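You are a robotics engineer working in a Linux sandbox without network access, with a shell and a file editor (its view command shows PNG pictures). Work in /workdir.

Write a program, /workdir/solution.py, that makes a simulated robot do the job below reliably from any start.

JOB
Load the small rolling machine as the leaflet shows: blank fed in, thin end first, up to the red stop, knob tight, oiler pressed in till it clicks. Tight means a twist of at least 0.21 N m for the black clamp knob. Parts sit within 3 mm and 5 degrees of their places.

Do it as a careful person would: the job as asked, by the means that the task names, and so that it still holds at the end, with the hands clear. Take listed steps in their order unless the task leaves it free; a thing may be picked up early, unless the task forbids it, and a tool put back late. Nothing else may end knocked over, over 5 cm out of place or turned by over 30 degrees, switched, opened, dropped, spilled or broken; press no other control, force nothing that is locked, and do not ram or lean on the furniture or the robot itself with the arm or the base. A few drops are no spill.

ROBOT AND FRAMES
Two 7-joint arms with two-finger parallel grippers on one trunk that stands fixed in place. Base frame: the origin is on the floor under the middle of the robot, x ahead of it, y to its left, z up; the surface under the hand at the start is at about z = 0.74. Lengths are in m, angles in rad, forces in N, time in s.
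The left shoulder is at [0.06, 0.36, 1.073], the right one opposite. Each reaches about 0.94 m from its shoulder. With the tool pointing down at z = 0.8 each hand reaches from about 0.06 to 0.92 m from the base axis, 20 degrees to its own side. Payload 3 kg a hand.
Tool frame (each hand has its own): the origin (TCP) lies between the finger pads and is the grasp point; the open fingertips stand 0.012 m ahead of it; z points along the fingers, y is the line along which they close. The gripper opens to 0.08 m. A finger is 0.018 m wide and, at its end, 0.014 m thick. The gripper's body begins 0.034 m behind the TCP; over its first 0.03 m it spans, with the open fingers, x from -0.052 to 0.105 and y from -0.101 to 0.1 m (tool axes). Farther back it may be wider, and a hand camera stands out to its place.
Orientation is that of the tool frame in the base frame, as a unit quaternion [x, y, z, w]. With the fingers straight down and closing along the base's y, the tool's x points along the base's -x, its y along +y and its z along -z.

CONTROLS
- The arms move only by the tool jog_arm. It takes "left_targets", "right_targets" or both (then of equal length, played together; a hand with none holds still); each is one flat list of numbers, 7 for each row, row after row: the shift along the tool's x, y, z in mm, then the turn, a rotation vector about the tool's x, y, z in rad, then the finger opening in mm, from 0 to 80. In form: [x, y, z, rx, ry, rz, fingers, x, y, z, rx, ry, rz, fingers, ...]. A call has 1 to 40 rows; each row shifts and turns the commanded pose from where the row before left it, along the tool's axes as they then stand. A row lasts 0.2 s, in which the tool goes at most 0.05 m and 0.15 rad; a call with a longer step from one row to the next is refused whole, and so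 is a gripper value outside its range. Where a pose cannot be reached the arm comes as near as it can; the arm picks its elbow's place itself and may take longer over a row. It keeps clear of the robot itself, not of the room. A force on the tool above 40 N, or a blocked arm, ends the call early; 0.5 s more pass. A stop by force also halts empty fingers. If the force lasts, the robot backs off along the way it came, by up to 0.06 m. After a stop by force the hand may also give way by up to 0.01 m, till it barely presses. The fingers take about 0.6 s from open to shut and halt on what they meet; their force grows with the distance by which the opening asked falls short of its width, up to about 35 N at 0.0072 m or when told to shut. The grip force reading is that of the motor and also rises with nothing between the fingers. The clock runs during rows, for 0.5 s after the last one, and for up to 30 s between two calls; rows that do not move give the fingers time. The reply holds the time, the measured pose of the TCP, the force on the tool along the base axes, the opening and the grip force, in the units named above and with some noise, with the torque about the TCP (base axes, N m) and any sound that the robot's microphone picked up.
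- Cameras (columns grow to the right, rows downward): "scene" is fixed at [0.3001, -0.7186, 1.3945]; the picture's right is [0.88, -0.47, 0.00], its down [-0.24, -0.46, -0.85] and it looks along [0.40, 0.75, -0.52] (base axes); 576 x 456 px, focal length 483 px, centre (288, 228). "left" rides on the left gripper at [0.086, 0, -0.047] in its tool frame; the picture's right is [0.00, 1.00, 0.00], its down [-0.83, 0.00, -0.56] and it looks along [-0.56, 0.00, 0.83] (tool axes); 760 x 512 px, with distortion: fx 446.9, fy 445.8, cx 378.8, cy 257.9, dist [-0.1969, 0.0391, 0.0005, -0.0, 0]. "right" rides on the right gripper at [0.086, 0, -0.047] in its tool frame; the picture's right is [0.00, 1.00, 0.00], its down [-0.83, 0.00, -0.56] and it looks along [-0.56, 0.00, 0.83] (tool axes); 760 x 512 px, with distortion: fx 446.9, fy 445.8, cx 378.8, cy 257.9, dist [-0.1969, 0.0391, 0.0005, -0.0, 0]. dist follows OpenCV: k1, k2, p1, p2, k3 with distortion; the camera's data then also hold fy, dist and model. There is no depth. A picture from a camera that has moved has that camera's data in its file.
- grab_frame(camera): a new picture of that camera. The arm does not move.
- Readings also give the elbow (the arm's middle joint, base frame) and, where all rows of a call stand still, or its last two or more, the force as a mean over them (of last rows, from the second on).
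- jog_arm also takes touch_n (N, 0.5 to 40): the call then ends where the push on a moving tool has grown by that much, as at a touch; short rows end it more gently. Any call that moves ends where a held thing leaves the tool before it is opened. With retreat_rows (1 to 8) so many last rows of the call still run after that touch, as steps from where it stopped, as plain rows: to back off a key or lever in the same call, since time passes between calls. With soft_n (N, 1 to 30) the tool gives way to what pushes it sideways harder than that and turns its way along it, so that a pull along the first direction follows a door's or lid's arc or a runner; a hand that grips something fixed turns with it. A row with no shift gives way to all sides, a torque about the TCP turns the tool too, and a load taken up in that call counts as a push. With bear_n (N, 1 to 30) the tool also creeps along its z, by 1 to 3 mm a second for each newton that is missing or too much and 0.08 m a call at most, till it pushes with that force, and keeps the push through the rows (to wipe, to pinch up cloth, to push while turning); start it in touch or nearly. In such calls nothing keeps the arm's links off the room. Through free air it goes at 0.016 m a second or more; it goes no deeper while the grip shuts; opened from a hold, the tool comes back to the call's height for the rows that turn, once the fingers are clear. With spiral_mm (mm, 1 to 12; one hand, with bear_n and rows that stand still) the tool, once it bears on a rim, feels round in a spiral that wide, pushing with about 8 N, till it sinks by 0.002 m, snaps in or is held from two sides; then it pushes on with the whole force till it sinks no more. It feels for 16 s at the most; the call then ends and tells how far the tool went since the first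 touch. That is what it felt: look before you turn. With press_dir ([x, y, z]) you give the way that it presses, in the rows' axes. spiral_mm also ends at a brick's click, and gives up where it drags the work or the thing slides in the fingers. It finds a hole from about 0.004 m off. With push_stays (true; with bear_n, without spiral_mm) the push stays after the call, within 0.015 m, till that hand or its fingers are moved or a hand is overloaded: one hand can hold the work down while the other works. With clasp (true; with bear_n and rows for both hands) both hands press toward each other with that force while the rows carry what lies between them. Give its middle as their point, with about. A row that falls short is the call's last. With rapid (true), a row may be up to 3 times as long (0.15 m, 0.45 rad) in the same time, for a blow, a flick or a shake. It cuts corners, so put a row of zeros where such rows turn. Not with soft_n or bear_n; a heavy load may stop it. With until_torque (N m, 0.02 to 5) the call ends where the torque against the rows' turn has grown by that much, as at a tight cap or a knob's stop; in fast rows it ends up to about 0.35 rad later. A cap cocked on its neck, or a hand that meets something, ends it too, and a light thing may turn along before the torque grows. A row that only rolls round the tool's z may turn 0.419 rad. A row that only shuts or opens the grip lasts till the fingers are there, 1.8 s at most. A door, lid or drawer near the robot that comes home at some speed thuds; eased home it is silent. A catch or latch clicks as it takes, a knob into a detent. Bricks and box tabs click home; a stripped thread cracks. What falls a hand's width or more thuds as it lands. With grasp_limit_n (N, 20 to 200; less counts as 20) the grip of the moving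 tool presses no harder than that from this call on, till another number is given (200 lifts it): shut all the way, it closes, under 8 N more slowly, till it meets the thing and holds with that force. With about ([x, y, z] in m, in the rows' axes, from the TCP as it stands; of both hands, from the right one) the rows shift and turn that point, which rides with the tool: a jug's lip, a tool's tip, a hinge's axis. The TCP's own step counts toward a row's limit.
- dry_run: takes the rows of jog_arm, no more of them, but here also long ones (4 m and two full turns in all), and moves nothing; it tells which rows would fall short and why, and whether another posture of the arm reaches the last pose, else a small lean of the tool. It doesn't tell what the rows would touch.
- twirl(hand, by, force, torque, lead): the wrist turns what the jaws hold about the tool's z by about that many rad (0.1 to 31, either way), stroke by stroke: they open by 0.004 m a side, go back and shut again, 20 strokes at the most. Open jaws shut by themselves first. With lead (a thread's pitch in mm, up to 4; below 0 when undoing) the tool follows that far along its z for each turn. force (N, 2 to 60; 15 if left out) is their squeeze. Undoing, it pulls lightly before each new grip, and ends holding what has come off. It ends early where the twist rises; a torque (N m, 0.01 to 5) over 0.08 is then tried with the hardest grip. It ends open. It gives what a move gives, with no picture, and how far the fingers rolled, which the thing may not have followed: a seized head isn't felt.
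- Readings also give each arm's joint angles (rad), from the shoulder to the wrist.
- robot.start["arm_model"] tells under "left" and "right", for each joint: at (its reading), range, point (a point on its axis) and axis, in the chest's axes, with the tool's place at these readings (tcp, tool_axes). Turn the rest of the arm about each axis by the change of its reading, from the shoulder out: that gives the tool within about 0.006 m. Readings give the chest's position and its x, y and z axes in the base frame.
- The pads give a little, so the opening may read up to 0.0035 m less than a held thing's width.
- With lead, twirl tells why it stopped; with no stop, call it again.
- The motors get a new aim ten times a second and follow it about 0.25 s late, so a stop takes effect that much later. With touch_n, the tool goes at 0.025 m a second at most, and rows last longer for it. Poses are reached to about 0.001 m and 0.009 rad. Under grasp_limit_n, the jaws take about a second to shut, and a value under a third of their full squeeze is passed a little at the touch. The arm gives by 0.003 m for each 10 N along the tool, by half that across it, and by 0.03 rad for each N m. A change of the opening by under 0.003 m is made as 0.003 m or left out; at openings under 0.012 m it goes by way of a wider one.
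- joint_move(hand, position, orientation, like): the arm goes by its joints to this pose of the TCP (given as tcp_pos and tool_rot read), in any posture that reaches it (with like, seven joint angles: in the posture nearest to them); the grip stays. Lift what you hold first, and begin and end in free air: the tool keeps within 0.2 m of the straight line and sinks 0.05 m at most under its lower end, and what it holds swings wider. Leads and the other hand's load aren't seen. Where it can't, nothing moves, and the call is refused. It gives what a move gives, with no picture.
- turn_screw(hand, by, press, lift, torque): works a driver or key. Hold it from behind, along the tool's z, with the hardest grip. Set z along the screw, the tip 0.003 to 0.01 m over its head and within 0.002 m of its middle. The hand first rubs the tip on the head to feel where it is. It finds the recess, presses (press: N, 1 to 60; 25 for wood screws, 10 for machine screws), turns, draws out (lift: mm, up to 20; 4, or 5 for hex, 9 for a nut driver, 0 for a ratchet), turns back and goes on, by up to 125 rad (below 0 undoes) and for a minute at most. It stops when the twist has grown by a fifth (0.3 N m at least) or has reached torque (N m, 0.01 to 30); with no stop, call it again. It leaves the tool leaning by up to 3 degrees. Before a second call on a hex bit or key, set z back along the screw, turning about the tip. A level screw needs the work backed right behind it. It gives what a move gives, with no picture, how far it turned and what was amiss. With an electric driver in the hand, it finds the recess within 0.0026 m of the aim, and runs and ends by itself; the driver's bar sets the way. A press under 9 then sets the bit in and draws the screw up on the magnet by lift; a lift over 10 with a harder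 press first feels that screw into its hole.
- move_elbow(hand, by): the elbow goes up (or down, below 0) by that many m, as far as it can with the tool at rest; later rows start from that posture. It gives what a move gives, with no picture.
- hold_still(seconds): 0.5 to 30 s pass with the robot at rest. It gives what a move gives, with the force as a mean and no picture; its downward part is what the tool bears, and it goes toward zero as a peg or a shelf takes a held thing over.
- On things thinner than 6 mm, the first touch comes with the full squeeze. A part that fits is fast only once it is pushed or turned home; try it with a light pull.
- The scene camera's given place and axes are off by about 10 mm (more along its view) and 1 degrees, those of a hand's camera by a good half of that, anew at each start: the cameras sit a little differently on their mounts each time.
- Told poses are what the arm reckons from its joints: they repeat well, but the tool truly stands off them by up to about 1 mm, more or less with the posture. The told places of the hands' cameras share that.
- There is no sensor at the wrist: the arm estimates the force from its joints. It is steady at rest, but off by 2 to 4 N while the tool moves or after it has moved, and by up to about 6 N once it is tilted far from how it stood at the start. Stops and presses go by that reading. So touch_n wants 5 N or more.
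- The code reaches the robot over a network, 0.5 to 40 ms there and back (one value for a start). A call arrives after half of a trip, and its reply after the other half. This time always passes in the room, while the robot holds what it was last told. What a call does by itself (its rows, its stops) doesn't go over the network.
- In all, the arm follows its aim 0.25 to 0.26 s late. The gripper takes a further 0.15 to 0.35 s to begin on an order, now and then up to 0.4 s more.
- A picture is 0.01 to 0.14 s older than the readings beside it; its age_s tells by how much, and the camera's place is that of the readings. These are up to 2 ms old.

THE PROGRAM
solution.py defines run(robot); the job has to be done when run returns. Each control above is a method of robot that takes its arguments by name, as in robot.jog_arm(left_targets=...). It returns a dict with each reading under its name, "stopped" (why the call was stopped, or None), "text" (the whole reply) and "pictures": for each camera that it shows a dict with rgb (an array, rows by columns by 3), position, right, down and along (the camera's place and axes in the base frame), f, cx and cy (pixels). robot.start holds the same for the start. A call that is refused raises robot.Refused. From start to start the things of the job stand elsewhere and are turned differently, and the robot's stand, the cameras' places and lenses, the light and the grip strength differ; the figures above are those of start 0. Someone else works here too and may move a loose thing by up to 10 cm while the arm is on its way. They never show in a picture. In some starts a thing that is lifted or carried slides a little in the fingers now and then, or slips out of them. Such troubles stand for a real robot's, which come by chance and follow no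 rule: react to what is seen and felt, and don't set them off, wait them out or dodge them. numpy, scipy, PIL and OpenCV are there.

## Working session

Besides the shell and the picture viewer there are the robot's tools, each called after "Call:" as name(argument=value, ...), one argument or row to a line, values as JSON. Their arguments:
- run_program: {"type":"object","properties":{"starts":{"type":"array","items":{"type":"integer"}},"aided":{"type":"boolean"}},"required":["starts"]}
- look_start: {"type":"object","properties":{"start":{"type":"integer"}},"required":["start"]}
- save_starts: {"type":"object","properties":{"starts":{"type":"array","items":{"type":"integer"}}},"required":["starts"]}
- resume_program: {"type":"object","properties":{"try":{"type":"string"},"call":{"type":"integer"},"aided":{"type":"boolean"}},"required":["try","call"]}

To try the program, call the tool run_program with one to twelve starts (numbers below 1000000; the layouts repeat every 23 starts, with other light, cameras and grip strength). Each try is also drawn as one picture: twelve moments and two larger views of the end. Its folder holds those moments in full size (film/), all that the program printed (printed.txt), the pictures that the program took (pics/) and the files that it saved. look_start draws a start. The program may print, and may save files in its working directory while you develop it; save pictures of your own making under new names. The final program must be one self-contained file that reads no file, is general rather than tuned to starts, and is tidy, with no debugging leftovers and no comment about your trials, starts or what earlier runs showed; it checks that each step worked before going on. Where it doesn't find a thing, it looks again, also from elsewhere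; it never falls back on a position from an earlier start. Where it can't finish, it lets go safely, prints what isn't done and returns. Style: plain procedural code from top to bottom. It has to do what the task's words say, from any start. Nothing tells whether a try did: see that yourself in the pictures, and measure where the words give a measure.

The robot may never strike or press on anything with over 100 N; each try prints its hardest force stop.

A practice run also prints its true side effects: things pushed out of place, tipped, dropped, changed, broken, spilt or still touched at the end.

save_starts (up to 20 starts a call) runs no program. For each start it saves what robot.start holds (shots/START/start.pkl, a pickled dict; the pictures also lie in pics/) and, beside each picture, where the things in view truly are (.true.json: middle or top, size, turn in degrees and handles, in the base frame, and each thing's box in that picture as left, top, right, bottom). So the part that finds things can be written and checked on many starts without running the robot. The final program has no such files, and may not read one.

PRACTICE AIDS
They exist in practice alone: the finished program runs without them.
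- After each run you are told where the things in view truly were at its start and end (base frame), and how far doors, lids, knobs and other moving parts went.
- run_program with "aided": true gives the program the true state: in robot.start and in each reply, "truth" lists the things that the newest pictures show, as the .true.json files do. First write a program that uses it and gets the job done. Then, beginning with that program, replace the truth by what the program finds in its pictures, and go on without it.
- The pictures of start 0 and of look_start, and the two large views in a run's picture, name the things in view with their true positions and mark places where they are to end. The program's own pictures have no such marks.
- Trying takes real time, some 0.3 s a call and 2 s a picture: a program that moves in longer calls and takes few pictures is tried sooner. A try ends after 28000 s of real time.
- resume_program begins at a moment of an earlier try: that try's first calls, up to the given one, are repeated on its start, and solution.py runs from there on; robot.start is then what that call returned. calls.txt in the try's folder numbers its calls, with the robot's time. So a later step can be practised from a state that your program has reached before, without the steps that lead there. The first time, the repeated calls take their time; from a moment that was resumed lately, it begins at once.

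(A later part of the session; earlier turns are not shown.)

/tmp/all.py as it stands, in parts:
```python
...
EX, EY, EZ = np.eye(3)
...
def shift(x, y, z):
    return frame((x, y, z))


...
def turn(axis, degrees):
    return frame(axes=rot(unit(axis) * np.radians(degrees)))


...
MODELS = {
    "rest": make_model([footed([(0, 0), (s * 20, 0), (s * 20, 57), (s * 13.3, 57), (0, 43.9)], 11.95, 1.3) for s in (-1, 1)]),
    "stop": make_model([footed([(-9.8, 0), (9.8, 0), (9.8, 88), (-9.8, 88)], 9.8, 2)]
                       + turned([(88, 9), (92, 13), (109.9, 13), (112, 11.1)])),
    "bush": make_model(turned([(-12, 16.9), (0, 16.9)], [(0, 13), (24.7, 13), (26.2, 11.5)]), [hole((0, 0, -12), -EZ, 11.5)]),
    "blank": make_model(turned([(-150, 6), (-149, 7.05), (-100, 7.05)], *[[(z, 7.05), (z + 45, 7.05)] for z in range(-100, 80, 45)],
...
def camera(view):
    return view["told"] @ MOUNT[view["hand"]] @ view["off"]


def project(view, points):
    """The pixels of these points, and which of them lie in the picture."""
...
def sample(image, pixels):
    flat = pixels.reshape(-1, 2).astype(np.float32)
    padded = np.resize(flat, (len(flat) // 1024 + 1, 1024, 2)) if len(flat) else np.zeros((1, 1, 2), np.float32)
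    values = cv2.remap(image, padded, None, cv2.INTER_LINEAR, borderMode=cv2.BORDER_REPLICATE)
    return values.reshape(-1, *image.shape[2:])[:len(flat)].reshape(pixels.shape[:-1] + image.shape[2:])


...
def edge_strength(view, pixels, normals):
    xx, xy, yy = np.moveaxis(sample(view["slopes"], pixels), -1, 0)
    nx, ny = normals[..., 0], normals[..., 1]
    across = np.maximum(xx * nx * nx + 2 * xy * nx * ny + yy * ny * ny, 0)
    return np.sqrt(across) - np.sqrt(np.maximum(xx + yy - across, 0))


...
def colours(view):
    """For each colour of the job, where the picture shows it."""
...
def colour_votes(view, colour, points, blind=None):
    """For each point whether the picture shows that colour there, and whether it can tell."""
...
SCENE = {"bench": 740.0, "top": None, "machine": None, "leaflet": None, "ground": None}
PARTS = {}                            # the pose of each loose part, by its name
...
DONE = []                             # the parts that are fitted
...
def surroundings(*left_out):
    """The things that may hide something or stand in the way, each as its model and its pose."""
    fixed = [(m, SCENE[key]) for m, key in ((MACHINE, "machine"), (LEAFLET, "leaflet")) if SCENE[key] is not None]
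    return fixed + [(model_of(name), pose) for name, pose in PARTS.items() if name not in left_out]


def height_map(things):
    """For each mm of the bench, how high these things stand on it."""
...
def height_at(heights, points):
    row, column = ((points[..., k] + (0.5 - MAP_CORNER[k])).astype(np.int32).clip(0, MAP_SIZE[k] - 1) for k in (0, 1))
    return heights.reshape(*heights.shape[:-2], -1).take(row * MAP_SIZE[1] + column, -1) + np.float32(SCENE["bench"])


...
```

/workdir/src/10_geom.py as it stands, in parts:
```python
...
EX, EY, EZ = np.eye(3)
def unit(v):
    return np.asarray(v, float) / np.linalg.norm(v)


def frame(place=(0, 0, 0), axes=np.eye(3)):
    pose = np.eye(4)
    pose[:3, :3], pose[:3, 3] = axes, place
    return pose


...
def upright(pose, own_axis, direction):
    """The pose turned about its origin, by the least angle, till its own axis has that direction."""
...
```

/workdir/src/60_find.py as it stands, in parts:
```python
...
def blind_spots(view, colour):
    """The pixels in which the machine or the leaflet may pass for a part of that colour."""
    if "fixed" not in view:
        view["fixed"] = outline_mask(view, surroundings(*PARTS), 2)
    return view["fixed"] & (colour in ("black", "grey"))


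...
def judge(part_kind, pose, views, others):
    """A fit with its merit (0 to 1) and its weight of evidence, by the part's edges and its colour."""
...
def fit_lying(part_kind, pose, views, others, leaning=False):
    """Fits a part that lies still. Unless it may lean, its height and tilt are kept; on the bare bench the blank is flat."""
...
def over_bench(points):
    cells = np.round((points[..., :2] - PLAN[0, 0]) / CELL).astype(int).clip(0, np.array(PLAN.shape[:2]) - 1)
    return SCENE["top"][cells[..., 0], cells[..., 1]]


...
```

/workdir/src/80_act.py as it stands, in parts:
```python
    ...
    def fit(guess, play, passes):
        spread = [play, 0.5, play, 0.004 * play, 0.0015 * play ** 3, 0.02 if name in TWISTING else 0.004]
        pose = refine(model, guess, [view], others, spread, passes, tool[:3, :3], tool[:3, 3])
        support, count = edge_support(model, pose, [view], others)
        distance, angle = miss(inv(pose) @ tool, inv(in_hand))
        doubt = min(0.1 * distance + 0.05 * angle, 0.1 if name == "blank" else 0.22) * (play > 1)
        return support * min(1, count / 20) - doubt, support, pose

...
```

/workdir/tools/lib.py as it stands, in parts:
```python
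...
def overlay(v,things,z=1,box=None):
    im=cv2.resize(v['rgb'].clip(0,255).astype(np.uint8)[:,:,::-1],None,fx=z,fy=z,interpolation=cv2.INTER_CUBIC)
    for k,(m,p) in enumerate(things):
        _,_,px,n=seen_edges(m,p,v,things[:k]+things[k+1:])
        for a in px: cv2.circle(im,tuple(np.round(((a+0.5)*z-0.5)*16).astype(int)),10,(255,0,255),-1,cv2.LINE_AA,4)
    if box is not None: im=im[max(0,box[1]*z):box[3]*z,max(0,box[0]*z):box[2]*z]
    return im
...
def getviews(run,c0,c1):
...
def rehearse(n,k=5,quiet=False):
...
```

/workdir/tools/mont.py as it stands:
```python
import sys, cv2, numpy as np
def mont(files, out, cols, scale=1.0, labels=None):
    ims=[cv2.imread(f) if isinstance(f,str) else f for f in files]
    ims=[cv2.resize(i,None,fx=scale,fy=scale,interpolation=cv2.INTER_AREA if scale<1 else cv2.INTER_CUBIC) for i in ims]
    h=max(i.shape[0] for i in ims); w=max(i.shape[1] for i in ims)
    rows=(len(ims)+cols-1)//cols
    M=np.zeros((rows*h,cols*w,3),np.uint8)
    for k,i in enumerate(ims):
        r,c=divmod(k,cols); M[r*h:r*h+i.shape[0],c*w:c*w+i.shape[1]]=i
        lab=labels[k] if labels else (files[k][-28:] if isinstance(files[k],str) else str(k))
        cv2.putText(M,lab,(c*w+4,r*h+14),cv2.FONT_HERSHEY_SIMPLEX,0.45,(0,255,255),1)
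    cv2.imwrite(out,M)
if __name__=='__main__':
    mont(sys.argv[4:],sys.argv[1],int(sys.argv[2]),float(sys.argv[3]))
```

```bash
cd /workdir; cat tools/lib.py; cat dev/hook_log.py | head -80; tools/lg 065_start117 "#26[0-9] " 170 | head -40
```

```text
import sys,pickle,glob,json,time,os
def log(*a): pass
exec(compile(''.join(open(f).read() for f in sorted(glob.glob('/workdir/src/*.py'))),'/tmp/all.py','exec'))
open('/tmp/all.py','w').write(''.join(open(f).read() for f in sorted(glob.glob('/workdir/src/*.py'))))
sys.path.insert(0,'/workdir/tools')
from mont import mont
np.set_printoptions(suppress=True,precision=2,linewidth=190)
def truth(s):
    T={}
    for c in ['scene','left','right']:
        for t in json.load(open(f'/workdir/shots/{s%23}/pics/000_{c}.true.json'))['things']: T[(t['name'],tuple(t['centre']))]=t
    return list(T.values())
def start_views(s):
    d=pickle.load(open(f'/workdir/shots/{s}/start.pkl','rb'))
    return [make_view(h,d['pictures'][h],frame(np.array(d[h+'_tcp_pos'])*1000,Rotation.from_quat(d[h+'_tool_rot']).as_matrix()),80) for h in('left','right')]
def overlay(v,things,z=1,box=None):
    im=cv2.resize(v['rgb'].clip(0,255).astype(np.uint8)[:,:,::-1],None,fx=z,fy=z,interpolation=cv2.INTER_CUBIC)
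    for k,(m,p) in enumerate(things):
        _,_,px,n=seen_edges(m,p,v,things[:k]+things[k+1:])
        for a in px: cv2.circle(im,tuple(np.round(((a+0.5)*z-0.5)*16).astype(int)),10,(255,0,255),-1,cv2.LINE_AA,4)
    if box is not None: im=im[max(0,box[1]*z):box[3]*z,max(0,box[0]*z):box[2]*z]
    return im
def classim(v):
    c=colours(v);im=np.zeros(v['rgb'].shape,np.uint8);im[:]=(255,0,255)
    for k,col in dict(bench=(120,170,190),grey=(200,200,200),black=(0,0,0),gold=(0,220,255),red=(0,0,255),green=(0,200,0),blue=(255,0,0)).items(): im[c[k]]=col
    im[~v['free']]//=2
    return im
def load_view(f,state=False):
    d=pickle.load(open(f,'rb'));p=dict(d['picture']);p['rgb']=cv2.imdecode(p['rgb'],1)
    if state:
        for k in ('MOUNT','SCENE','PARTS','HELD','BENCH_TINT'): globals()[k].clear();globals()[k].update(d[k])
        TOLD.update(d.get('TOLD',{}));SCENE['ground']=height_map(surroundings(*PARTS))
    return make_view(d['hand'],p,d['tool'],d['opening'])
SHOULDER.update(left=np.array([60,360,1073.]),right=np.array([60,-360,1073.]))
class Fake:
    "kinematic stand-in for offline path tests"
    class Refused(Exception): pass
    def __init__(s,n):
        s.start=pickle.load(open(f'/workdir/shots/{n}/start.pkl','rb'));s.r=dict(s.start);s.rows=0;s.log=[]
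    def jog_arm(s,**k):
        for h in('left','right'):
            if h+'_targets' not in k: continue
            P=frame(np.array(s.r[h+'_tcp_pos'])*1000,Rotation.from_quat(s.r[h+'_tool_rot']).as_matrix())
            for r in np.reshape(k[h+'_targets'],(-1,7)):
                assert np.linalg.norm(r[:3])<=50 and np.linalg.norm(r[3:6])<=0.15,r
                P=nudged(P,r[:6]);s.rows+=1;a=posture(h,P[None]);s.log.append((a['reach'][0],abs(a['roll'][0]),a['bend'][0]))
            s.r[h+'_tcp_pos']=P[:3,3]/1000;s.r[h+'_tool_rot']=Rotation.from_matrix(P[:3,:3]).as_quat();s.r[h+'_grip_width']=r[6]/1000
        return dict(s.r)
    def grab_frame(s,camera): return s.start
MXY={0:(785,150),1:(835,0),2:(785,200),3:(785,-200),4:(835,150),5:(785,200),6:(785,0),7:(785,100),8:(785,150),9:(835,150),10:(785,150),11:(785,100),12:(785,150),13:(835,150),14:(785,50),15:(785,50),16:(835,0),17:(785,50),18:(835,100),19:(785,100),20:(835,0),21:(835,50),22:(785,100)}
SURV={int(d.split('start')[1]):d for d in sorted(glob.glob('/workdir/runs/00[789]_start*')+glob.glob('/workdir/runs/010_start*'))}
def reset():
    for h in MOUNT: MOUNT[h]=np.eye(4)
    TOLD.clear();BENCH_TINT.clear();PARTS.clear();HELD.clear();SCENE.update(bench=740.,machine=None,leaflet=None)
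def load_survey(s):
    reset();vs=[load_view(f'{SURV[s]}/v{i:03d}.pkl') for i in range(12)]
    return vs
def p6(P): return np.r_[P[:3,3],np.degrees(rotvec(P))]
KIND={'green vee rest':'rest','red depth stop':'stop','bronze guide bush':'bush','short steel blank':'blank','blue pusher block':'pusher','clear die guard':'guard','black clamp knob':'knob','brass drip oiler':'oiler'}
def true_pose(t):
    k=KIND[t['name']];y=t['yaw']
    if k in('rest','pusher','guard'): R=turn(EZ,y+90)
    elif k in('stop','knob'): R=turn(EZ,y+(30 if k=='knob' else 0))
    elif k=='bush': R=turn(EZ,y-90)@turn(EX,90+t['tilt'])
    elif k=='blank': R=turn(EZ,y-90)@turn(EX,90)
    else: R=turn(EZ,(y if t['centre'][2]<0.755 else -90)-90)@turn(EX,90)
    return shift(*(np.array(t['centre'])*1000-carry(R,MODELS[k]['middle'])))@R
def true_parts(s):
    P={}
    for t in truth(s):
        if t['name'] in KIND:
            k=KIND[t['name']]
            P[('front rest' if 'front rest' not in P else 'rear rest') if k=='rest' else k]=true_pose(t)
    return P
def perr(k,A,B):
    d=carry(A,MODELS[k]['middle'])-carry(B,MODELS[k]['middle'])
    a=angle_between(A[:3,2],B[:3,2]) if SECTORS[k]==36 else min(miss(A@turn(EZ,360/SECTORS[k]*i),B)[1] for i in range(SECTORS[k]))
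    return d,a
def calibrated(s):
    vs=load_survey(s)
    for h in MOUNT: find_mount(h,vs[:2])
    for v in vs[:2]: colours(v)
    SCENE['machine']=calibrate(spot_machine(vs[2:],740.)[1],vs[2:],[]);SCENE['bench']=SCENE['machine'][2,3];SCENE['ground']=height_map(surroundings(*PARTS))
    return vs[2:]
def true_scene(s):
    reset();SCENE['machine']=shift(*MXY[s%23],740);PARTS.update(true_parts(s))
    L={0:(1088,42,-89),1:(1052,-205,-91),3:(1029,-472,-91),5:(1089,4,-95),7:(1115,-67,-89),8:(1026,-52,-85),13:(1024,12,-99),14:(1058,-151,-88),15:(980,-283,-94),21:(1091,-197,-72),22:(1055,-82,-95)}
    for t in truth(s):
        if t['name']=='leaflet': L[s]=(t['centre'][0]*1000,t['centre'][1]*1000,t['yaw'])
    x,y,a=L.get(s,(MXY[s][0]+240,MXY[s][1]-190,-90))
    SCENE['leaflet']=shift(x,y,740)@turn(EZ,a+90)@shift(-95,0,0)
    m=PLAN-MXY[s];SCENE['top']=(m[...,0]>-265)&(m[...,0]<300)&(m[...,1]>-560)&(m[...,1]<400);SCENE['ground']=height_map(surroundings(*PARTS))
def lean(T): return angle_between(T[:3,2],-EZ)

def load_state(f):
    d=pickle.load(open(f,'rb'))
    for k in ('TOLD','MOUNT','SCENE','PARTS','HELD','BENCH_TINT','JAWS','AIM','LAST_SEEN'):
        if k in d: globals()[k].clear();globals()[k].update(d[k])
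    DONE[:]=d.get('DONE',[]);SCENE['ground']=height_map(surroundings(*PARTS))
def mark_(*a): pass
def getviews(run,c0,c1):
    import re
    d=glob.glob(f'/workdir/runs/{run}*')[0];ns=[]
    for l in open(d+'/log.txt'):
        m=re.match(r'\s*[\d.]+ #(\d+)\s+\[view (\d+)',l)
        if m and c0<=int(m[1])<=c1: ns.append(int(m[2]))
    views=[load_view(d+f'/v{n:03d}.pkl',True) for n in ns]
    DONE[:]=pickle.load(open(d+f'/v{ns[-1]:03d}.pkl','rb'))['DONE']
    for view in views: view["off"] = inv(camera(view)) @ SCENE["machine"] @ inv(steadied([view])) @ camera(view)
    return views
def rehearse(n,k=5,quiet=False):
    out=''
    for _ in range(k):
        t=time.time()
        try:
            m,p,fin=next_move(n)
            if p is None:
                q=plan_nudge(m);PARTS[m]=frame(q['shift'])@PARTS[m];out+=' %s(%s,%s,%.1f)'%(q['act'].__name__,m,q['shift'].round(),q['cost'])
            else:
                T=p['start']@inv(p['in_hand']);PARTS[m]=p['end']
                out+=' %s(%s %s %.1f lean %.0f>%.0f tilt %.0f)'%(fin.__name__,m,p['hand'][0],p['cost'],lean(T),lean(p['end']@inv(p['in_hand'])),angle_between(p['end'][:3,2],EZ))
            out+=' %.0fs'%(time.time()-t)
            if fin is put_in: break
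        except Trouble as e: out+=' !!%s'%e;break
    return out
def bearings(d,parts=True):
    "replays get_bearings on a stored run"
    global survey,free_hands
    reset();LAST_SEEN.clear();DONE[:]=[]
    vs=[load_view(f'{d}/v{i:03d}.pkl') for i in range(12)]
    survey=lambda *a:vs[2:]
    free_hands=lambda:None
    views=vs[:2]
    order0=SEARCH_ORDER
    if not parts: globals()['SEARCH_ORDER']=()
    try: get_bearings(views)
    finally: globals()['SEARCH_ORDER']=order0
    return views,vs[:2]


import pickle as _pk, time as _tm
np.set_printoptions(suppress=True, precision=2, linewidth=200)
_N = [0]
_make_view = make_view
def make_view(hand, picture, tool, opening):
    v = _make_view(hand, picture, tool, opening)
    v["n"] = _N[0]
    pic = dict(picture); pic["rgb"] = cv2.imencode(".png", np.asarray(picture["rgb"]))[1]
    _pk.dump(dict(hand=hand, picture=pic, tool=tool, opening=opening, TOLD=TOLD, MOUNT=MOUNT, SCENE={**SCENE, "ground": None}, PARTS=PARTS, HELD=HELD, BENCH_TINT=BENCH_TINT, JAWS=JAWS, SHOULDER=SHOULDER, LAST_SEEN=LAST_SEEN, AIM=AIM, DONE=DONE, t=LINK["reply"]["t"]), open("v%03d.pkl" % _N[0], "wb"))
    log("   [view %d %s]" % (_N[0], hand))
    _N[0] += 1
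    return v


def log(*a):
    with open("log.txt", "a") as f:
        print("%6.1f #%d" % (LINK["reply"]["t"], len(_N) - 1), *a, file=f)


def p6(P):
    return np.r_[P[:3, 3], np.degrees(rotvec(P))]


_order = order
def order(control, **k):
    r = _order(control, **k)
    _N.append(0)
    with open("joints.txt", "a") as f:
        print(len(_N) - 1, *r["left_joint angles"], *r["right_joint angles"], *r["left_tcp_pos"], *r["right_tcp_pos"], *r["left_elbow"], *r["right_elbow"], file=f)
    extra = [l for l in r["text"].split("\n") if not l.startswith(("t:", "left_", "right_", "chest", "left joints allow", "right joints allow", "stops so far"))]
    if extra: log("      ~", control, " | ".join(extra).replace("the force on the tool changed by as much as was asked; the commanded pose now lies on the row's line, as far along as the tool got", "TOUCH")[:400], [x for x in r if not x.startswith(("left_", "right_", "chest", "left joints", "right joints", "stopped in")) and x not in ("t", "text", "stopped", "pictures", "truth", "stops so far")])
    return r


_snap = snap
def snap(hand):
    r = LINK["robot"].grab_frame(camera=hand)
    _N.append(0)
    v = make_view(hand, r["pictures"][hand], tool_pose(hand), width(hand))
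    if "truth" in r:
        T = r["truth"]
        _pk.dump(T, open("t%03d.pkl" % v["n"], "wb"))
    return v


def mark_(what):
    _pk.dump(dict(TOLD=TOLD, MOUNT=MOUNT, SCENE={**SCENE, "ground": None}, PARTS=PARTS, HELD=HELD, BENCH_TINT=BENCH_TINT, JAWS=JAWS, SHOULDER=SHOULDER, LAST_SEEN=LAST_SEEN, AIM=AIM, DONE=DONE), open("s%03d.pkl" % (len(_N) - 1), "wb"))
    log("=====", what, "call", len(_N) - 1)


def restore(robot, f, call=0):
    d = _pk.load(open(f, "rb"))
    for k in ("TOLD", "MOUNT", "SCENE", "PARTS", "HELD", "BENCH_TINT", "JAWS", "SHOULDER", "AIM", "LAST_SEEN"):
        if k in d:
            globals()[k].clear(); globals()[k].update(d[k])
    DONE[:] = d.get("DONE", [])
    SCENE["ground"] = height_map(surroundings(*PARTS))
    LINK.update(robot=robot, reply=robot.start)
    if not AIM:
        AIM.update({h: tool_pose(h) for h in JAWS})
    if not SHOULDER:
        SHOULDER.update(left=np.array([60, 360, 1073.]), right=np.array([60, -360, 1073.]))
    for h in HELD: JAWS[h] = 0.0
    _N.extend([0] * call)


def glob_(run, f):
    import glob
    return glob.glob("/workdir/runs/%s*/%s" % (run, f))[0]
```

```bash
cd /workdir; grep -nE "#(26[0-9]|27[0-9]|28[0-9]) " runs/065_start117/log.txt | cut -c1-170 | head -50; cat > /tmp/a.py <<'E'
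exec(open('/workdir/tools/close.py').read())
ims=[]
for run,c0,c1 in (('065_start117',269,276),('065_start119',416,423)):
    vs=getviews(run,c0,c1);print(len(vs),list(PARTS),DONE)
    ims.append(np.hstack([cv2.resize(v['rgb'].clip(0,255).astype(np.uint8)[:,:,::-1],None,fx=.6,fy=.6,interpolation=cv2.INTER_AREA) for v in vs[:4]]))
cv2.imwrite('/tmp/o.png',np.vstack(ims))
E
python /tmp/a.py
```

```text
271: 522.1 #260    down None [-0.03  0.02  0.19 -0.18  0.04  0.14] [-1.  -0.5  3.7]
272: 523.4 #261    grip 13.799999999999999 14 23.9 [-1.4 -0.7  4. ]
273: 526.7 #264    [view 90 right]
274: 526.7 #264    in hand blank False 0.46 [0.92 1.03 2.11 0.14 5.7  0.1 ]
275: 529.7 #266    [view 91 right]
276: 529.7 #266    in hand blank True 0.46 [ 3.86  0.46  0.66 -1.13  1.59 -0.22]
277: 529.7 #266    machine [-0.55 -0.   -0.35] [-0.02  0.   -0.1 ]
278: 529.7 #266    off [28.27  1.89]
279: 532.7 #268    TORTURE drop blank [  -0.59 -192.13  117.06]
280: 532.7 #268 TROUBLE the blank has slipped out of the fingers
281: 532.7 #268 ===== blank call 268
282: 537.2 #270    [view 92 right]
283: 540.6 #272    [view 93 right]
284: 544.0 #274    [view 94 right]
285: 547.0 #276    [view 95 right]
286: 547.0 #276    review pusher 0.77 [0.2 0.1]
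287: 547.0 #276    review oiler 0.62 [0.6 0.8]
288: 547.0 #276    review knob 0.40 [0.1 0.2]
289: 547.0 #276    find blank 0.57 56 [507.85  53.11 746.77  90.     0.01   0.01]
290: 547.0 #276    chain 1 1
291: 547.0 #276    plan blank via None blank None direct inf detour 10.2
292: 585.5 #279    [view 96 left]
293: 585.5 #279    again blank 0.37 [502.28  50.62 746.78  90.     0.06   0.06] [6.1  0.06]
294: 585.5 #279    review pusher 0.90 [0.4 0. ]
295: 585.5 #279    review knob 0.70 [0.6 0.3]
296: 588.6 #281    [view 97 left]
297: 588.6 #281    again blank 0.46 [501.73  48.86 746.71  90.     0.13   0.13] [1.85 0.1 ]
298: 588.6 #281 TROUBLE the blank lies otherwise than it seemed
299: 588.6 #281 ===== blank call 281
300: 591.0 #282    chain 1 1
301: 591.0 #282    plan blank via None blank None direct inf detour 10.5
302: 599.6 #284    [view 98 left]
303: 599.6 #284    again blank 0.37 [501.47  46.75 746.78  90.    -0.01  -0.01] [2.13 0.18]
304: 599.6 #284    review pusher 0.91 [0.5 0.1]
305: 599.6 #284    review knob 0.70 [0.6 0.3]
306: 602.5 #286    [view 99 left]
307: 602.5 #286    again blank 0.48 [500.14  46.6  746.74  90.    -0.01  -0.01] [1.33 0.  ]
308: 606.7 #289    down None [ 0.    0.16  0.14  0.08 -0.08 -0.09] [0.6 0.3 0.9]
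4 ['pusher', 'oiler', 'knob', 'guard', 'front rest', 'rear rest', 'stop', 'bush'] ['front rest', 'rear rest', 'stop', 'bush']
4 ['pusher', 'guard', 'oiler', 'knob', 'front rest', 'rear rest', 'stop', 'bush'] ['front rest', 'rear rest', 'stop', 'bush']
```

View /tmp/o.png

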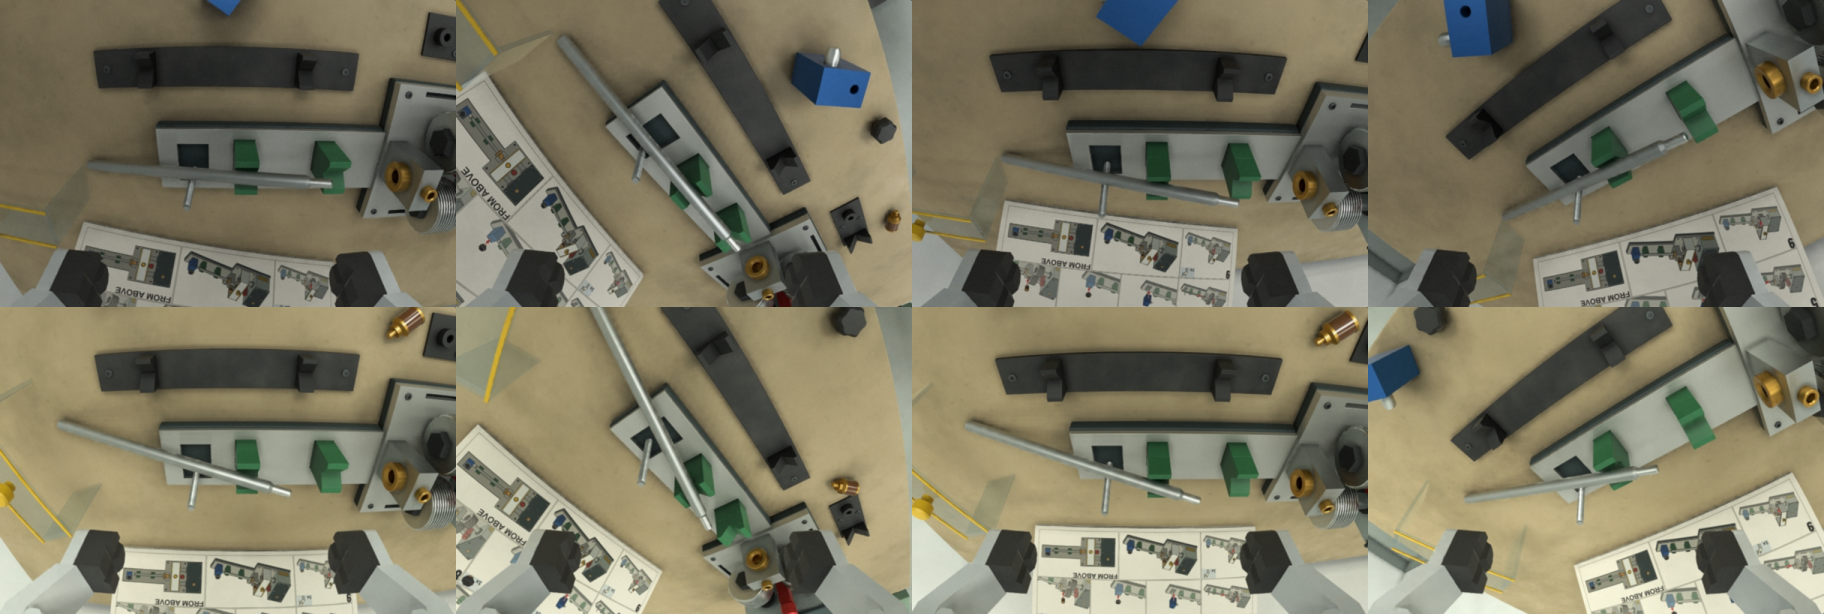

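```bash
cd /workdir; cp -r src /tmp/src_bak12; sed -n 1,110p src/10_geom.py | grep -E "^def |\"\"\"" | head -60; python -c "
import cv2;print(cv2.__version__, cv2.createLineSegmentDetector())"
cat > /tmp/new.py <<'E'
def straight_edges(view):
    """The longest straight edges in a picture, each as the two directions in which its ends lie."""
    ends = cv2.createLineSegmentDetector().detect(view["rgb"][..., 2].clip(0, 255).astype(np.uint8))[0].reshape(-1, 2, 2)
    ends = ends[np.argsort(-np.linalg.norm(ends[:, 0] - ends[:, 1], axis=1))[:30]]
    lens = np.vstack([np.c_[np.diag(view["focal"]), view["centre"]], EZ])
    flat = cv2.undistortPoints(ends.reshape(-1, 1, 2), lens, view["dist"]).reshape(-1, 2, 2)
    return np.dstack([flat, np.ones((len(flat), 2))]) @ camera(view)[:3, :3].T


def flank_support(views, middles, ways):
    """For each of these axes, how well the pictures show both flanks of the blank round it."""
    points, total = middles[:, None] + np.linspace(-70, 70, 11)[:, None] * ways[:, None], 0
    for view in views:
        side = np.cross(ways, middles - camera(view)[:3, 3])
        side *= 7 / np.linalg.norm(side, axis=1, keepdims=True)
        (one, inside), (other, _) = (project(view, points + sign * side[:, None]) for sign in (-1, 1))
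        normals = (one - other) / (np.linalg.norm(one - other, axis=-1, keepdims=True) + 1e-9)
        strengths = [edge_strength(view, pixels, normals).clip(0, 0.05) for pixels in (one, other)]
        total = total + (inside * np.sqrt(strengths[0] * strengths[1])).mean(1)
    return total


def propped_guesses(views, others):
    """Poses of the blank at any slope, by the straight edges that may be its flanks."""
    found, ground = [], cv2.erode(height_map(others), np.ones((5, 5)))
    heights, slopes = np.mgrid[6:130:2.5, -0.7:0.71:0.035].reshape(2, -1, 1)
    for view in views:
        eye = camera(view)[:3, 3]
        for (first, last), sign in product(straight_edges(view), (-1, 1)):
            across, ray = unit(np.cross(first, last)), unit(first + last)
            middles = eye + 7 * sign * across
            middles = middles + ray * (SCENE["bench"] + heights - middles[2]) / min(ray[2], -0.1)
            level = unit(np.cross(across, EZ))
            ways = np.cos(slopes) * level + np.sin(slopes) * np.cross(across, level)
            able = over_bench(middles) & (middles[:, 2] > height_at(ground, middles) + 4)
            if able.any():
                support = flank_support(views, middles[able], ways[able])
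                found.append((support.max(), upright(frame(middles[able][support.argmax()]), EZ, ways[able][support.argmax()])))
    return sorted(found, key=lambda f: -f[0])
E
cat > /tmp/a.py <<'E'
exec(open('/workdir/tools/close.py').read())
exec(open('/tmp/new.py').read())
for run,c0,c1 in (('065_start117',269,276),('065_start119',416,423)):
    vs=getviews(run,c0,c1);t=time.time()
    f=propped_guesses(vs,surroundings());print(time.time()-t)
    for s,p in f[:14]: print('%.3f'%s,p[:3,3],p[:3,2])
E
python /tmp/a.py
```

```text
def unit(v):
def frame(place=(0, 0, 0), axes=np.eye(3)):
def shift(x, y, z):
def rot(vector):
def rotvec(axes):
def turn(axis, degrees):
def inv(pose):
def carry(pose, points):
def nudged(pose, step):
    """The pose after a shift and a turn (six numbers) in its own axes."""
def raised(pose, by):
def spun(pose, centre, angles):
    """The pose turned by each of these angles about the vertical through the centre."""
def angle_between(a, b):
def upright(pose, own_axis, direction):
    """The pose turned about its origin, by the least angle, till its own axis has that direction."""
def solid(corners, fitted=True):
    """A convex solid. The edges of a fitted one are looked for in the pictures."""
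def dull(part):
    """A solid whose faces look alike, so that only its outline shows."""
def block(x0, x1, y0, y1, z0, z1, fitted=True):
def prism(outline, y0, y1, fitted=True):
    """An outline in x and z, drawn out along y."""
def ring(centre, axis, radius, count=24):
4.12.0 < cv2.LineSegmentDetector 0x7f8c44c58c10>
9.91705322265625
0.136 [958.25 -33.5  745.77] [ 0.23  0.97 -0.03]
0.129 [ 932.21 -158.74  745.77] [ 0.2   0.98 -0.  ]
0.128 [ 928.66 -160.33  748.27] [ 0.21  0.98 -0.  ]
0.120 [ 938.66 -126.06  745.77] [0.16 0.99 0.05]
0.120 [961.62  -7.74 748.27] [ 0.23  0.97 -0.02]
0.120 [960.52 -12.37 748.27] [ 0.21  0.98 -0.  ]
0.116 [ 930.39 -156.04  748.27] [ 0.2   0.98 -0.  ]
0.114 [747.81  10.65 753.27] [ 0. -1. -0.]
0.113 [967.78 -36.02 755.77] [0.19 0.98 0.03]
0.113 [778.85  37.52 825.77] [ 0.13 -0.94 -0.32]
0.111 [988.98 112.79 745.77] [ 0.42  0.88 -0.21]
0.109 [746.56  57.1  755.77] [ 0.02  1.   -0.03]
0.108 [986.64 113.97 748.27] [ 0.2   0.98 -0.  ]
0.107 [971.27  -9.8  758.27] [ 0.28  0.96 -0.07]
9.95518159866333
0.146 [797.35   1.86 755.73] [-0.  1. -0.]
0.144 [798.22 -51.06 753.23] [ 0. -1. -0.]
0.134 [797.11 -78.   755.73] [ 0.  1. -0.]
0.134 [1036.94  -31.42  750.73] [ 0.02  1.   -0.  ]
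0.134 [800.95  -3.51 745.73] [ 0.02  1.   -0.03]
0.125 [1041.36  -31.04  748.23] [ 0.02  1.   -0.  ]
0.123 [793.73 -40.68 760.73] [-0.01  1.    0.03]
0.122 [1037.59 -163.38  745.73] [-0.02 -1.   -0.  ]
0.121 [1039.86  -90.66  745.73] [ 0.01 -1.   -0.02]
0.120 [798.78 -10.53 748.23] [-0.02  1.    0.03]
0.120 [1033.92 -180.78  750.73] [ 0.02  1.   -0.  ]
0.119 [797.42  10.15 750.73] [-0.01  1.    0.03]
0.118 [1010.51  -56.09  770.73] [-0.02 -1.   -0.  ]
0.117 [1050.67  -90.99  755.73] [-0.14 -0.99  0.07]
```

```bash
cd /workdir; cat > /tmp/new.py <<'E'
def straight_edges(view):
    """The longest straight edges in a picture, off the machine, each as the two directions in which its ends lie."""
    ends = cv2.createLineSegmentDetector().detect(view["rgb"][..., 2].clip(0, 255).astype(np.uint8))[0].reshape(-1, 2, 2)
    known = (blind_spots(view, "grey") | ~view["free"]).astype(np.float32)
    lengths = np.linalg.norm(ends[:, 0] - ends[:, 1], axis=1) * (1 - sample(known, np.linspace(ends[:, 0], ends[:, 1], 9)).mean(0))
    lens = np.vstack([np.c_[np.diag(view["focal"]), view["centre"]], EZ])
    flat = cv2.undistortPoints(ends[np.argsort(-lengths)[:12]].reshape(-1, 1, 2), lens, view["dist"]).reshape(-1, 2, 2)
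    return np.dstack([flat, np.ones((len(flat), 2))]) @ camera(view)[:3, :3].T


def flank_support(views, middles, ways):
    """For each of these axes, how well the pictures show both flanks of the blank round it."""
    points, total = middles[:, None] + np.linspace(-90, 90, 13)[:, None] * ways[:, None], 0
    for view in views:
        side = np.cross(ways, middles - camera(view)[:3, 3])
        side *= 7 / np.linalg.norm(side, axis=1, keepdims=True)
        (one, inside), (other, _) = (project(view, points + sign * side[:, None]) for sign in (-1, 1))
        normals = (one - other) / (np.linalg.norm(one - other, axis=-1, keepdims=True) + 1e-9)
        strengths = [edge_strength(view, pixels, normals).clip(0, 0.05) for pixels in (one, other)]
        grey, counts = colour_votes(view, "grey", points, blind_spots(view, "grey"))
        total = total + (inside * np.sqrt(strengths[0] * strengths[1]) * np.where(counts, grey, 0.4)).mean(1)
    return total


def propped_guesses(views, others):
    """Poses of the blank at any slope, by the straight edges that may be its flanks."""
    found, ground = [], cv2.erode(height_map(others), np.ones((5, 5)))
    heights, slopes = np.mgrid[6:130:2.5, -0.7:0.71:0.035].reshape(2, -1, 1)
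    for view in views:
        eye = camera(view)[:3, 3]
        colours(view)
        for (first, last), sign in product(straight_edges(view), (-1, 1)):
            across, ray = unit(np.cross(first, last)), unit(first + last)
            middles = eye + 7 * sign * across
            middles = middles + ray * (SCENE["bench"] + heights - middles[2]) / min(ray[2], -0.1)
            level = unit(np.cross(across, EZ))
            ways = np.cos(slopes) * level + np.sin(slopes) * np.cross(across, level)
            able = over_bench(middles) & (middles[:, 2] > height_at(ground, middles) + 4)
            if able.any():
                support = flank_support(views, middles[able], ways[able])
                found.append((support.max(), upright(frame(middles[able][support.argmax()]), EZ, ways[able][support.argmax()])))
    return sorted(found, key=lambda f: -f[0])
E
python /tmp/a.py
```

```text
6.503300905227661
0.073 [ 803.75 -154.04  760.77] [ 0.13 -0.93 -0.34]
0.061 [ 805.59 -105.97  770.77] [-0.09  0.95  0.29]
0.055 [ 812.   -163.34  745.77] [ 0.27 -0.81 -0.52]
0.054 [ 803.9  -113.4   770.77] [-0.19  0.92  0.35]
0.054 [ 803.25 -149.23  768.27] [-0.25  0.81  0.53]
0.053 [779.23  39.31 825.77] [ 0.09 -0.95 -0.28]
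0.050 [814.46  -4.66 788.27] [-0.33  0.83  0.45]
0.044 [ 811.23 -172.91  748.27] [-0.15  0.89  0.43]
0.044 [ 804.44 -182.08  758.27] [-0.08  0.98  0.2 ]
0.043 [ 796.55 -128.14  778.27] [-0.11  0.95  0.3 ]
0.042 [810.54   4.22 793.27] [-0.28  0.87  0.41]
0.039 [881.49  69.39 748.27] [-0.69 -0.62  0.37]
0.034 [ 811.91 -136.82  745.77] [-0.17  0.93  0.34]
0.033 [ 793.03 -235.98  863.27] [-0.5   0.81  0.29]
6.694167137145996
0.091 [ 809.5  -209.8   768.23] [-0.16 -0.95 -0.26]
0.072 [ 811.73 -230.18  758.23] [0.16 0.95 0.26]
0.071 [ 817.35 -157.52  783.23] [-0.18 -0.95 -0.25]
0.070 [ 819.5  -184.39  770.73] [0.16 0.95 0.26]
0.069 [ 808.74 -224.98  760.73] [-0.13 -0.94 -0.31]
0.061 [ 818.94 -212.08  760.73] [0.14 0.94 0.31]
0.057 [ 817.92 -231.73  750.73] [-0.15 -0.94 -0.3 ]
0.053 [ 812.9  -211.38  770.73] [0.11 0.94 0.32]
0.052 [ 822.78 -199.24  755.73] [-0.17 -0.95 -0.25]
0.050 [ 827.75 -171.59  768.23] [-0.16 -0.95 -0.26]
0.050 [ 831.3  -211.65  748.23] [-0.16 -0.95 -0.26]
0.049 [ 820.03 -167.09  783.23] [0.17 0.95 0.26]
0.046 [838.62 -41.94 813.23] [-0.16 -0.95 -0.25]
0.042 [ 805.59 -173.6   788.23] [-0.14 -0.94 -0.33]
```

```bash
cd /workdir; cat > /tmp/new.py <<'E'
def straight_edges(view):
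    """The longest straight edges in a picture, off the machine, each as the two directions in which its ends lie."""
    ends = cv2.createLineSegmentDetector().detect(view["rgb"][..., 2].clip(0, 255).astype(np.uint8))[0].reshape(-1, 2, 2)
    known = sample(blind_spots(view, "grey").astype(np.float32), np.linspace(ends[:, 0], ends[:, 1], 9)).mean(0)
    longest = np.argsort(np.linalg.norm(ends[:, 0] - ends[:, 1], axis=1) * (known - 1))[:16]
    lens = np.vstack([np.c_[np.diag(view["focal"]), view["centre"]], EZ])
    flat = cv2.undistortPoints(ends[longest].reshape(-1, 1, 2), lens, view["dist"]).reshape(-1, 2, 2)
    return np.dstack([flat, np.ones((len(flat), 2))]) @ camera(view)[:3, :3].T


def flank_support(views, middles, ways):
    """For each of these axes, how well the pictures show the blank's two flanks along it, and grey between them."""
    points, total = middles[:, None] + np.linspace(-90, 90, 13)[:, None] * ways[:, None], 0
    for view in views:
        side = np.cross(ways, middles - camera(view)[:3, 3])
        side *= 7 / np.linalg.norm(side, axis=1, keepdims=True)
        (one, inside), (other, _) = (project(view, points + sign * side[:, None]) for sign in (-1, 1))
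        normals = (one - other) / (np.linalg.norm(one - other, axis=-1, keepdims=True) + 1e-9)
        strength = np.prod([edge_strength(view, pixels, normals).clip(0, 0.05) for pixels in (one, other)], 0)
        grey, counts = colour_votes(view, "grey", points, blind_spots(view, "grey"))
        total = total + (inside * np.sqrt(strength) * np.where(counts, grey, 0.4)).mean(1)
    return total


def propped_axes(views):
    """Where the blank's axis may run, at any slope, by the straight edges that may be its flanks: the likeliest poses."""
    heights, slopes = np.mgrid[6:130:2.5, -0.7:0.71:0.035].reshape(2, -1, 1)
    found = []
    for view in views:
        for (first, last), sign in product(straight_edges(view), (-1, 1)):
            across, ray = unit(np.cross(first, last)), unit(first + last)
            beside, level = camera(view)[:3, 3] + 7 * sign * across, unit(np.cross(across, EZ))
            middles = beside + ray * (SCENE["bench"] + heights - beside[2]) / min(ray[2], -0.1)
            ways = np.cos(slopes) * level + np.sin(slopes) * np.cross(across, level)
            support = flank_support(views, middles, ways) * over_bench(middles)
            found.append((support.max(), upright(frame(middles[support.argmax()]), EZ, ways[support.argmax()])))
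    return [pose for _, pose in sorted(found, key=lambda f: -f[0])[:5]]


def search_propped(views, others):
    """Fits of a blank that may have fallen across something."""
    found = []
    for axis in propped_axes(views):
        guesses = [axis @ turn(EX, flip) @ shift(0, 0, along) for flip in (0, 180) for along in range(-150, 151, 10)]
        fits = sorted([judge("blank", guess, views, others) for guess in guesses], key=lambda fit: -fit["evidence"])[:6]
        for _ in range(2):
            fits = [fit_lying("blank", fit["pose"], views, others, True) for fit in fits]
        found.append(max(fits, key=lambda fit: fit["evidence"]))
    return found
E
cat > /tmp/a.py <<'E'
exec(open('/workdir/tools/close.py').read())
exec(open('/tmp/new.py').read())
ims=[]
for run,c0,c1 in (('065_start117',269,276),('065_start119',416,423)):
    vs=getviews(run,c0,c1);t=time.time()
    f=search_propped(vs,surroundings());print(time.time()-t)
    for x in f: print('%.2f %.0f'%(x['merit'],x['evidence']),x['pose'][:3,3],x['pose'][:3,2])
    p=max(f,key=lambda x:x['evidence'])['pose']
    ims.append(np.hstack([cv2.resize(overlay(v,[(MODELS['blank'],p)],2),(608,410),interpolation=cv2.INTER_AREA) for v in vs[:3]]))
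    PARTS['blank']=p;print(rehearse('blank'))
cv2.imwrite('/tmp/o.png',np.vstack(ims))
E
python /tmp/a.py
```

```text
28.408486366271973
0.62 575 [791.57 -60.17 792.74] [-0.12  0.94  0.31]
0.47 335 [790.28 -49.49 796.24] [ 0.12 -0.94 -0.31]
0.51 407 [790.28 -49.78 796.13] [-0.12  0.94  0.31]
0.00 0 [789.83 -46.5  797.12] [ 0.26 -0.81 -0.52]
0.34 168 [792.2  -49.   794.83] [ 0.15 -0.93 -0.33]
 put_in(blank r 7.5 lean 13>22 tilt 90) 6s
30.773978233337402
0.61 518 [ 820.7  -145.22  785.8 ] [0.16 0.95 0.26]
0.61 517 [ 820.66 -145.23  785.86] [0.16 0.95 0.26]
0.34 165 [ 825.92 -143.87  781.62] [-0.15 -0.95 -0.27]
0.34 167 [ 825.81 -143.87  781.7 ] [-0.15 -0.95 -0.27]
0.00 -0 [ 790.96 -349.8   722.35] [0.11 0.93 0.34]
 put_in(blank r 7.6 lean 27>22 tilt 90) 5s
```

View /tmp/o.png

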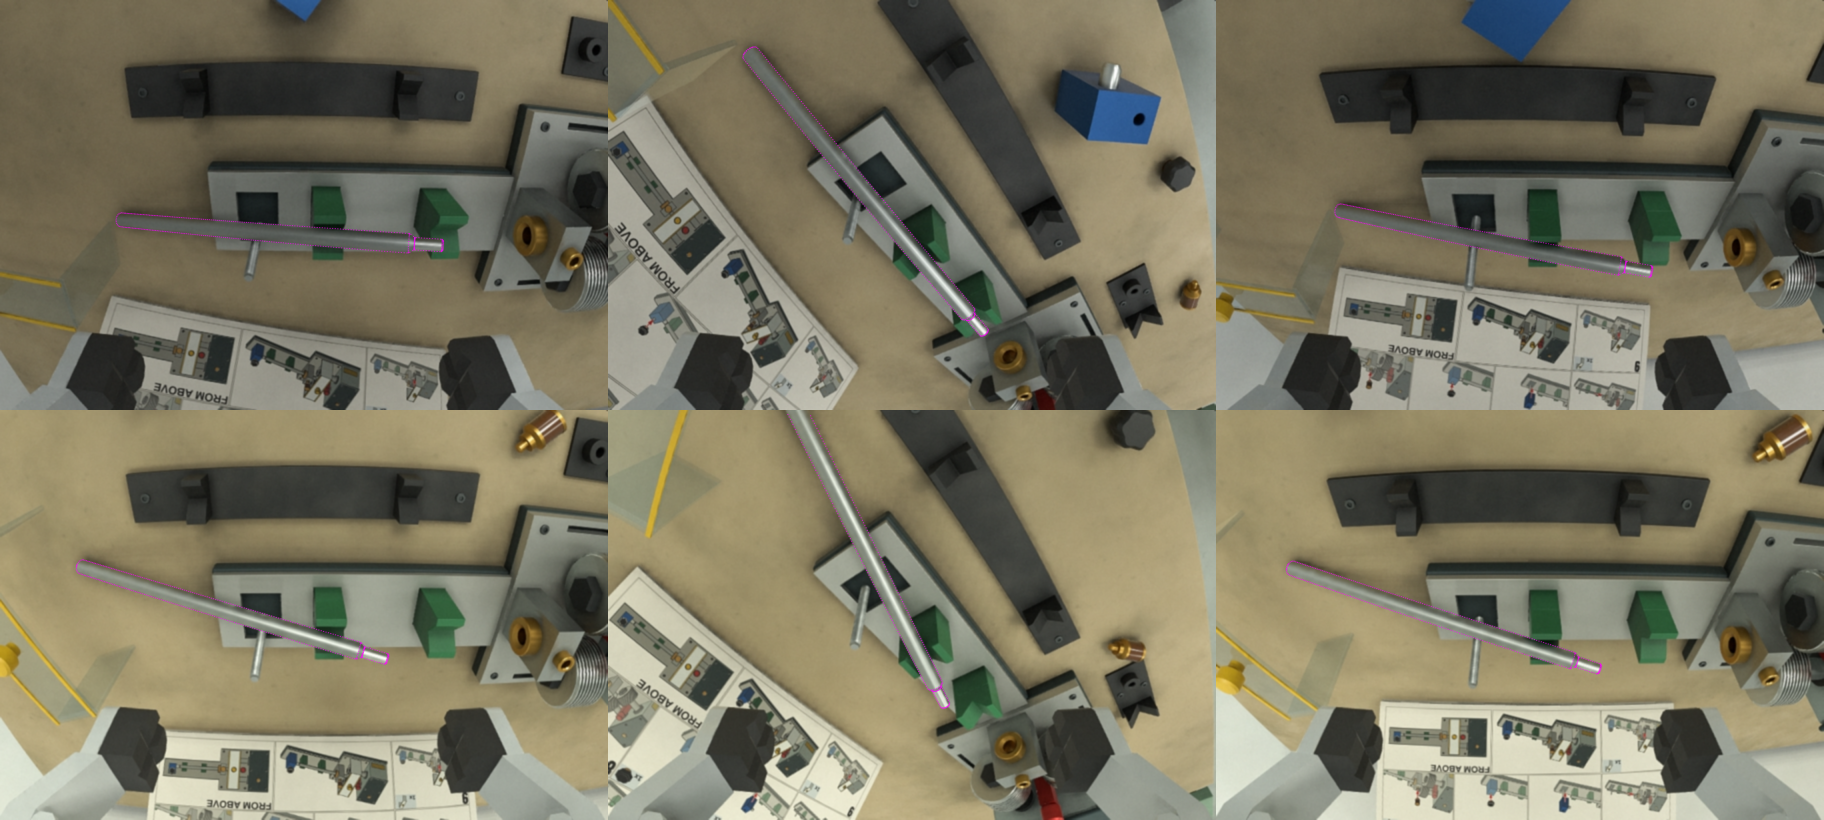

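```bash
cd /workdir; grep -h " find blank" runs/05*/log.txt runs/06*/log.txt | awk '{print $6, $5, $7,$8,$9,$10}' | sort -n | awk 'NR<=45 || NR%12==0'
```

```text
-44 0.17 [836.96 27.51 809.92 -90.04
-22 0.18 [783.58 37.06 811.84 -90.
-19 0.19 [833.72 26.43 814.11 -89.99
-17 0.19 [835.19 8.96 810.5 -90.02
-15 0.19 [785.92 36.06 809.57 -90.04
-14 0.19 [832.84 -5.65 814.72 -89.97
-10 0.19 [838.34 40.23 808.66 -90.
-9 0.19 [835.98 43.98 810.26 -90.01
-6 0.19 [835.88 36.88 810.12 -90.
-3 0.20 [785.28 58.32 808.58 -90.04
-1 0.20 [785.23 58.28 808.84 -90.02
1 0.21 [784.12 79.32 809.59 -90.01
3 0.20 [835.9 43.28 810.3 -90.01
4 0.19 [829.33 -12.21 815.65 -90.01
10 0.34 [784.7 112.34 809.72 -90.01
13 0.22 [786.35 99.38 812.41 -90.01
23 0.22 [785.94 58.31 808.11 -89.98
24 0.30 [836.43 77.56 810.74 -89.99
25 0.27 [836.61 32.11 810.52 -89.99
25 0.30 [836.6 77.48 810.68 -90.
26 0.22 [784.35 57.64 811.95 -89.96
27 0.28 [837.07 32.02 810.47 -90.
33 0.22 [786.96 37.1 807.75 -90.09
34 0.22 [784.09 57.33 811.62 -89.94
35 0.22 [786.49 78.78 808.55 -90.
43 0.23 [786.91 58.52 807.22 -90.03
47 0.25 [788.29 83.55 807.89 -90.01
51 0.26 [ 824.52 -185.46 765.36
51 0.26 [789.03 103.42 807.56 -89.99
52 0.26 [786.42 -19.54 807.59 -90.02
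55 0.26 [788.6 83.4 807.32 -90.
56 0.57 [507.85 53.11 746.77 90.
58 0.26 [786.32 -19.54 807.61 -90.03
60 0.26 [786.27 -19.52 807.45 -90.02
60 0.26 [786.38 -19.51 807.5 -90.02
68 0.65 [ 558.02 103.93 746.74
69 0.28 [786.3 -19.56 807.36 -90.02
70 0.69 [557.99 -37.28 746.73 90.
74 0.36 [ 779.88 -122.51 813.78
111 1.00 [856.68 538.53 746.77 45.08
167 0.28 [807.04 -87.59 766.94 90.
526 0.64 [ 604.42 -118.87 747.13
529 0.75 [ 559.86 -201.99 747.63
548 0.75 [ 560.02 -201.74 748.21
568 0.77 [ 595.56 -227.25 748.05
620 0.75 [ 637.99 -278.48 747.8
1387 0.73 [ 685.28 -120. 766.11
1481 0.74 [ 736.25 -219.96 765.68
1533 0.76 [684.81 -20.15 765.44 0.05
```

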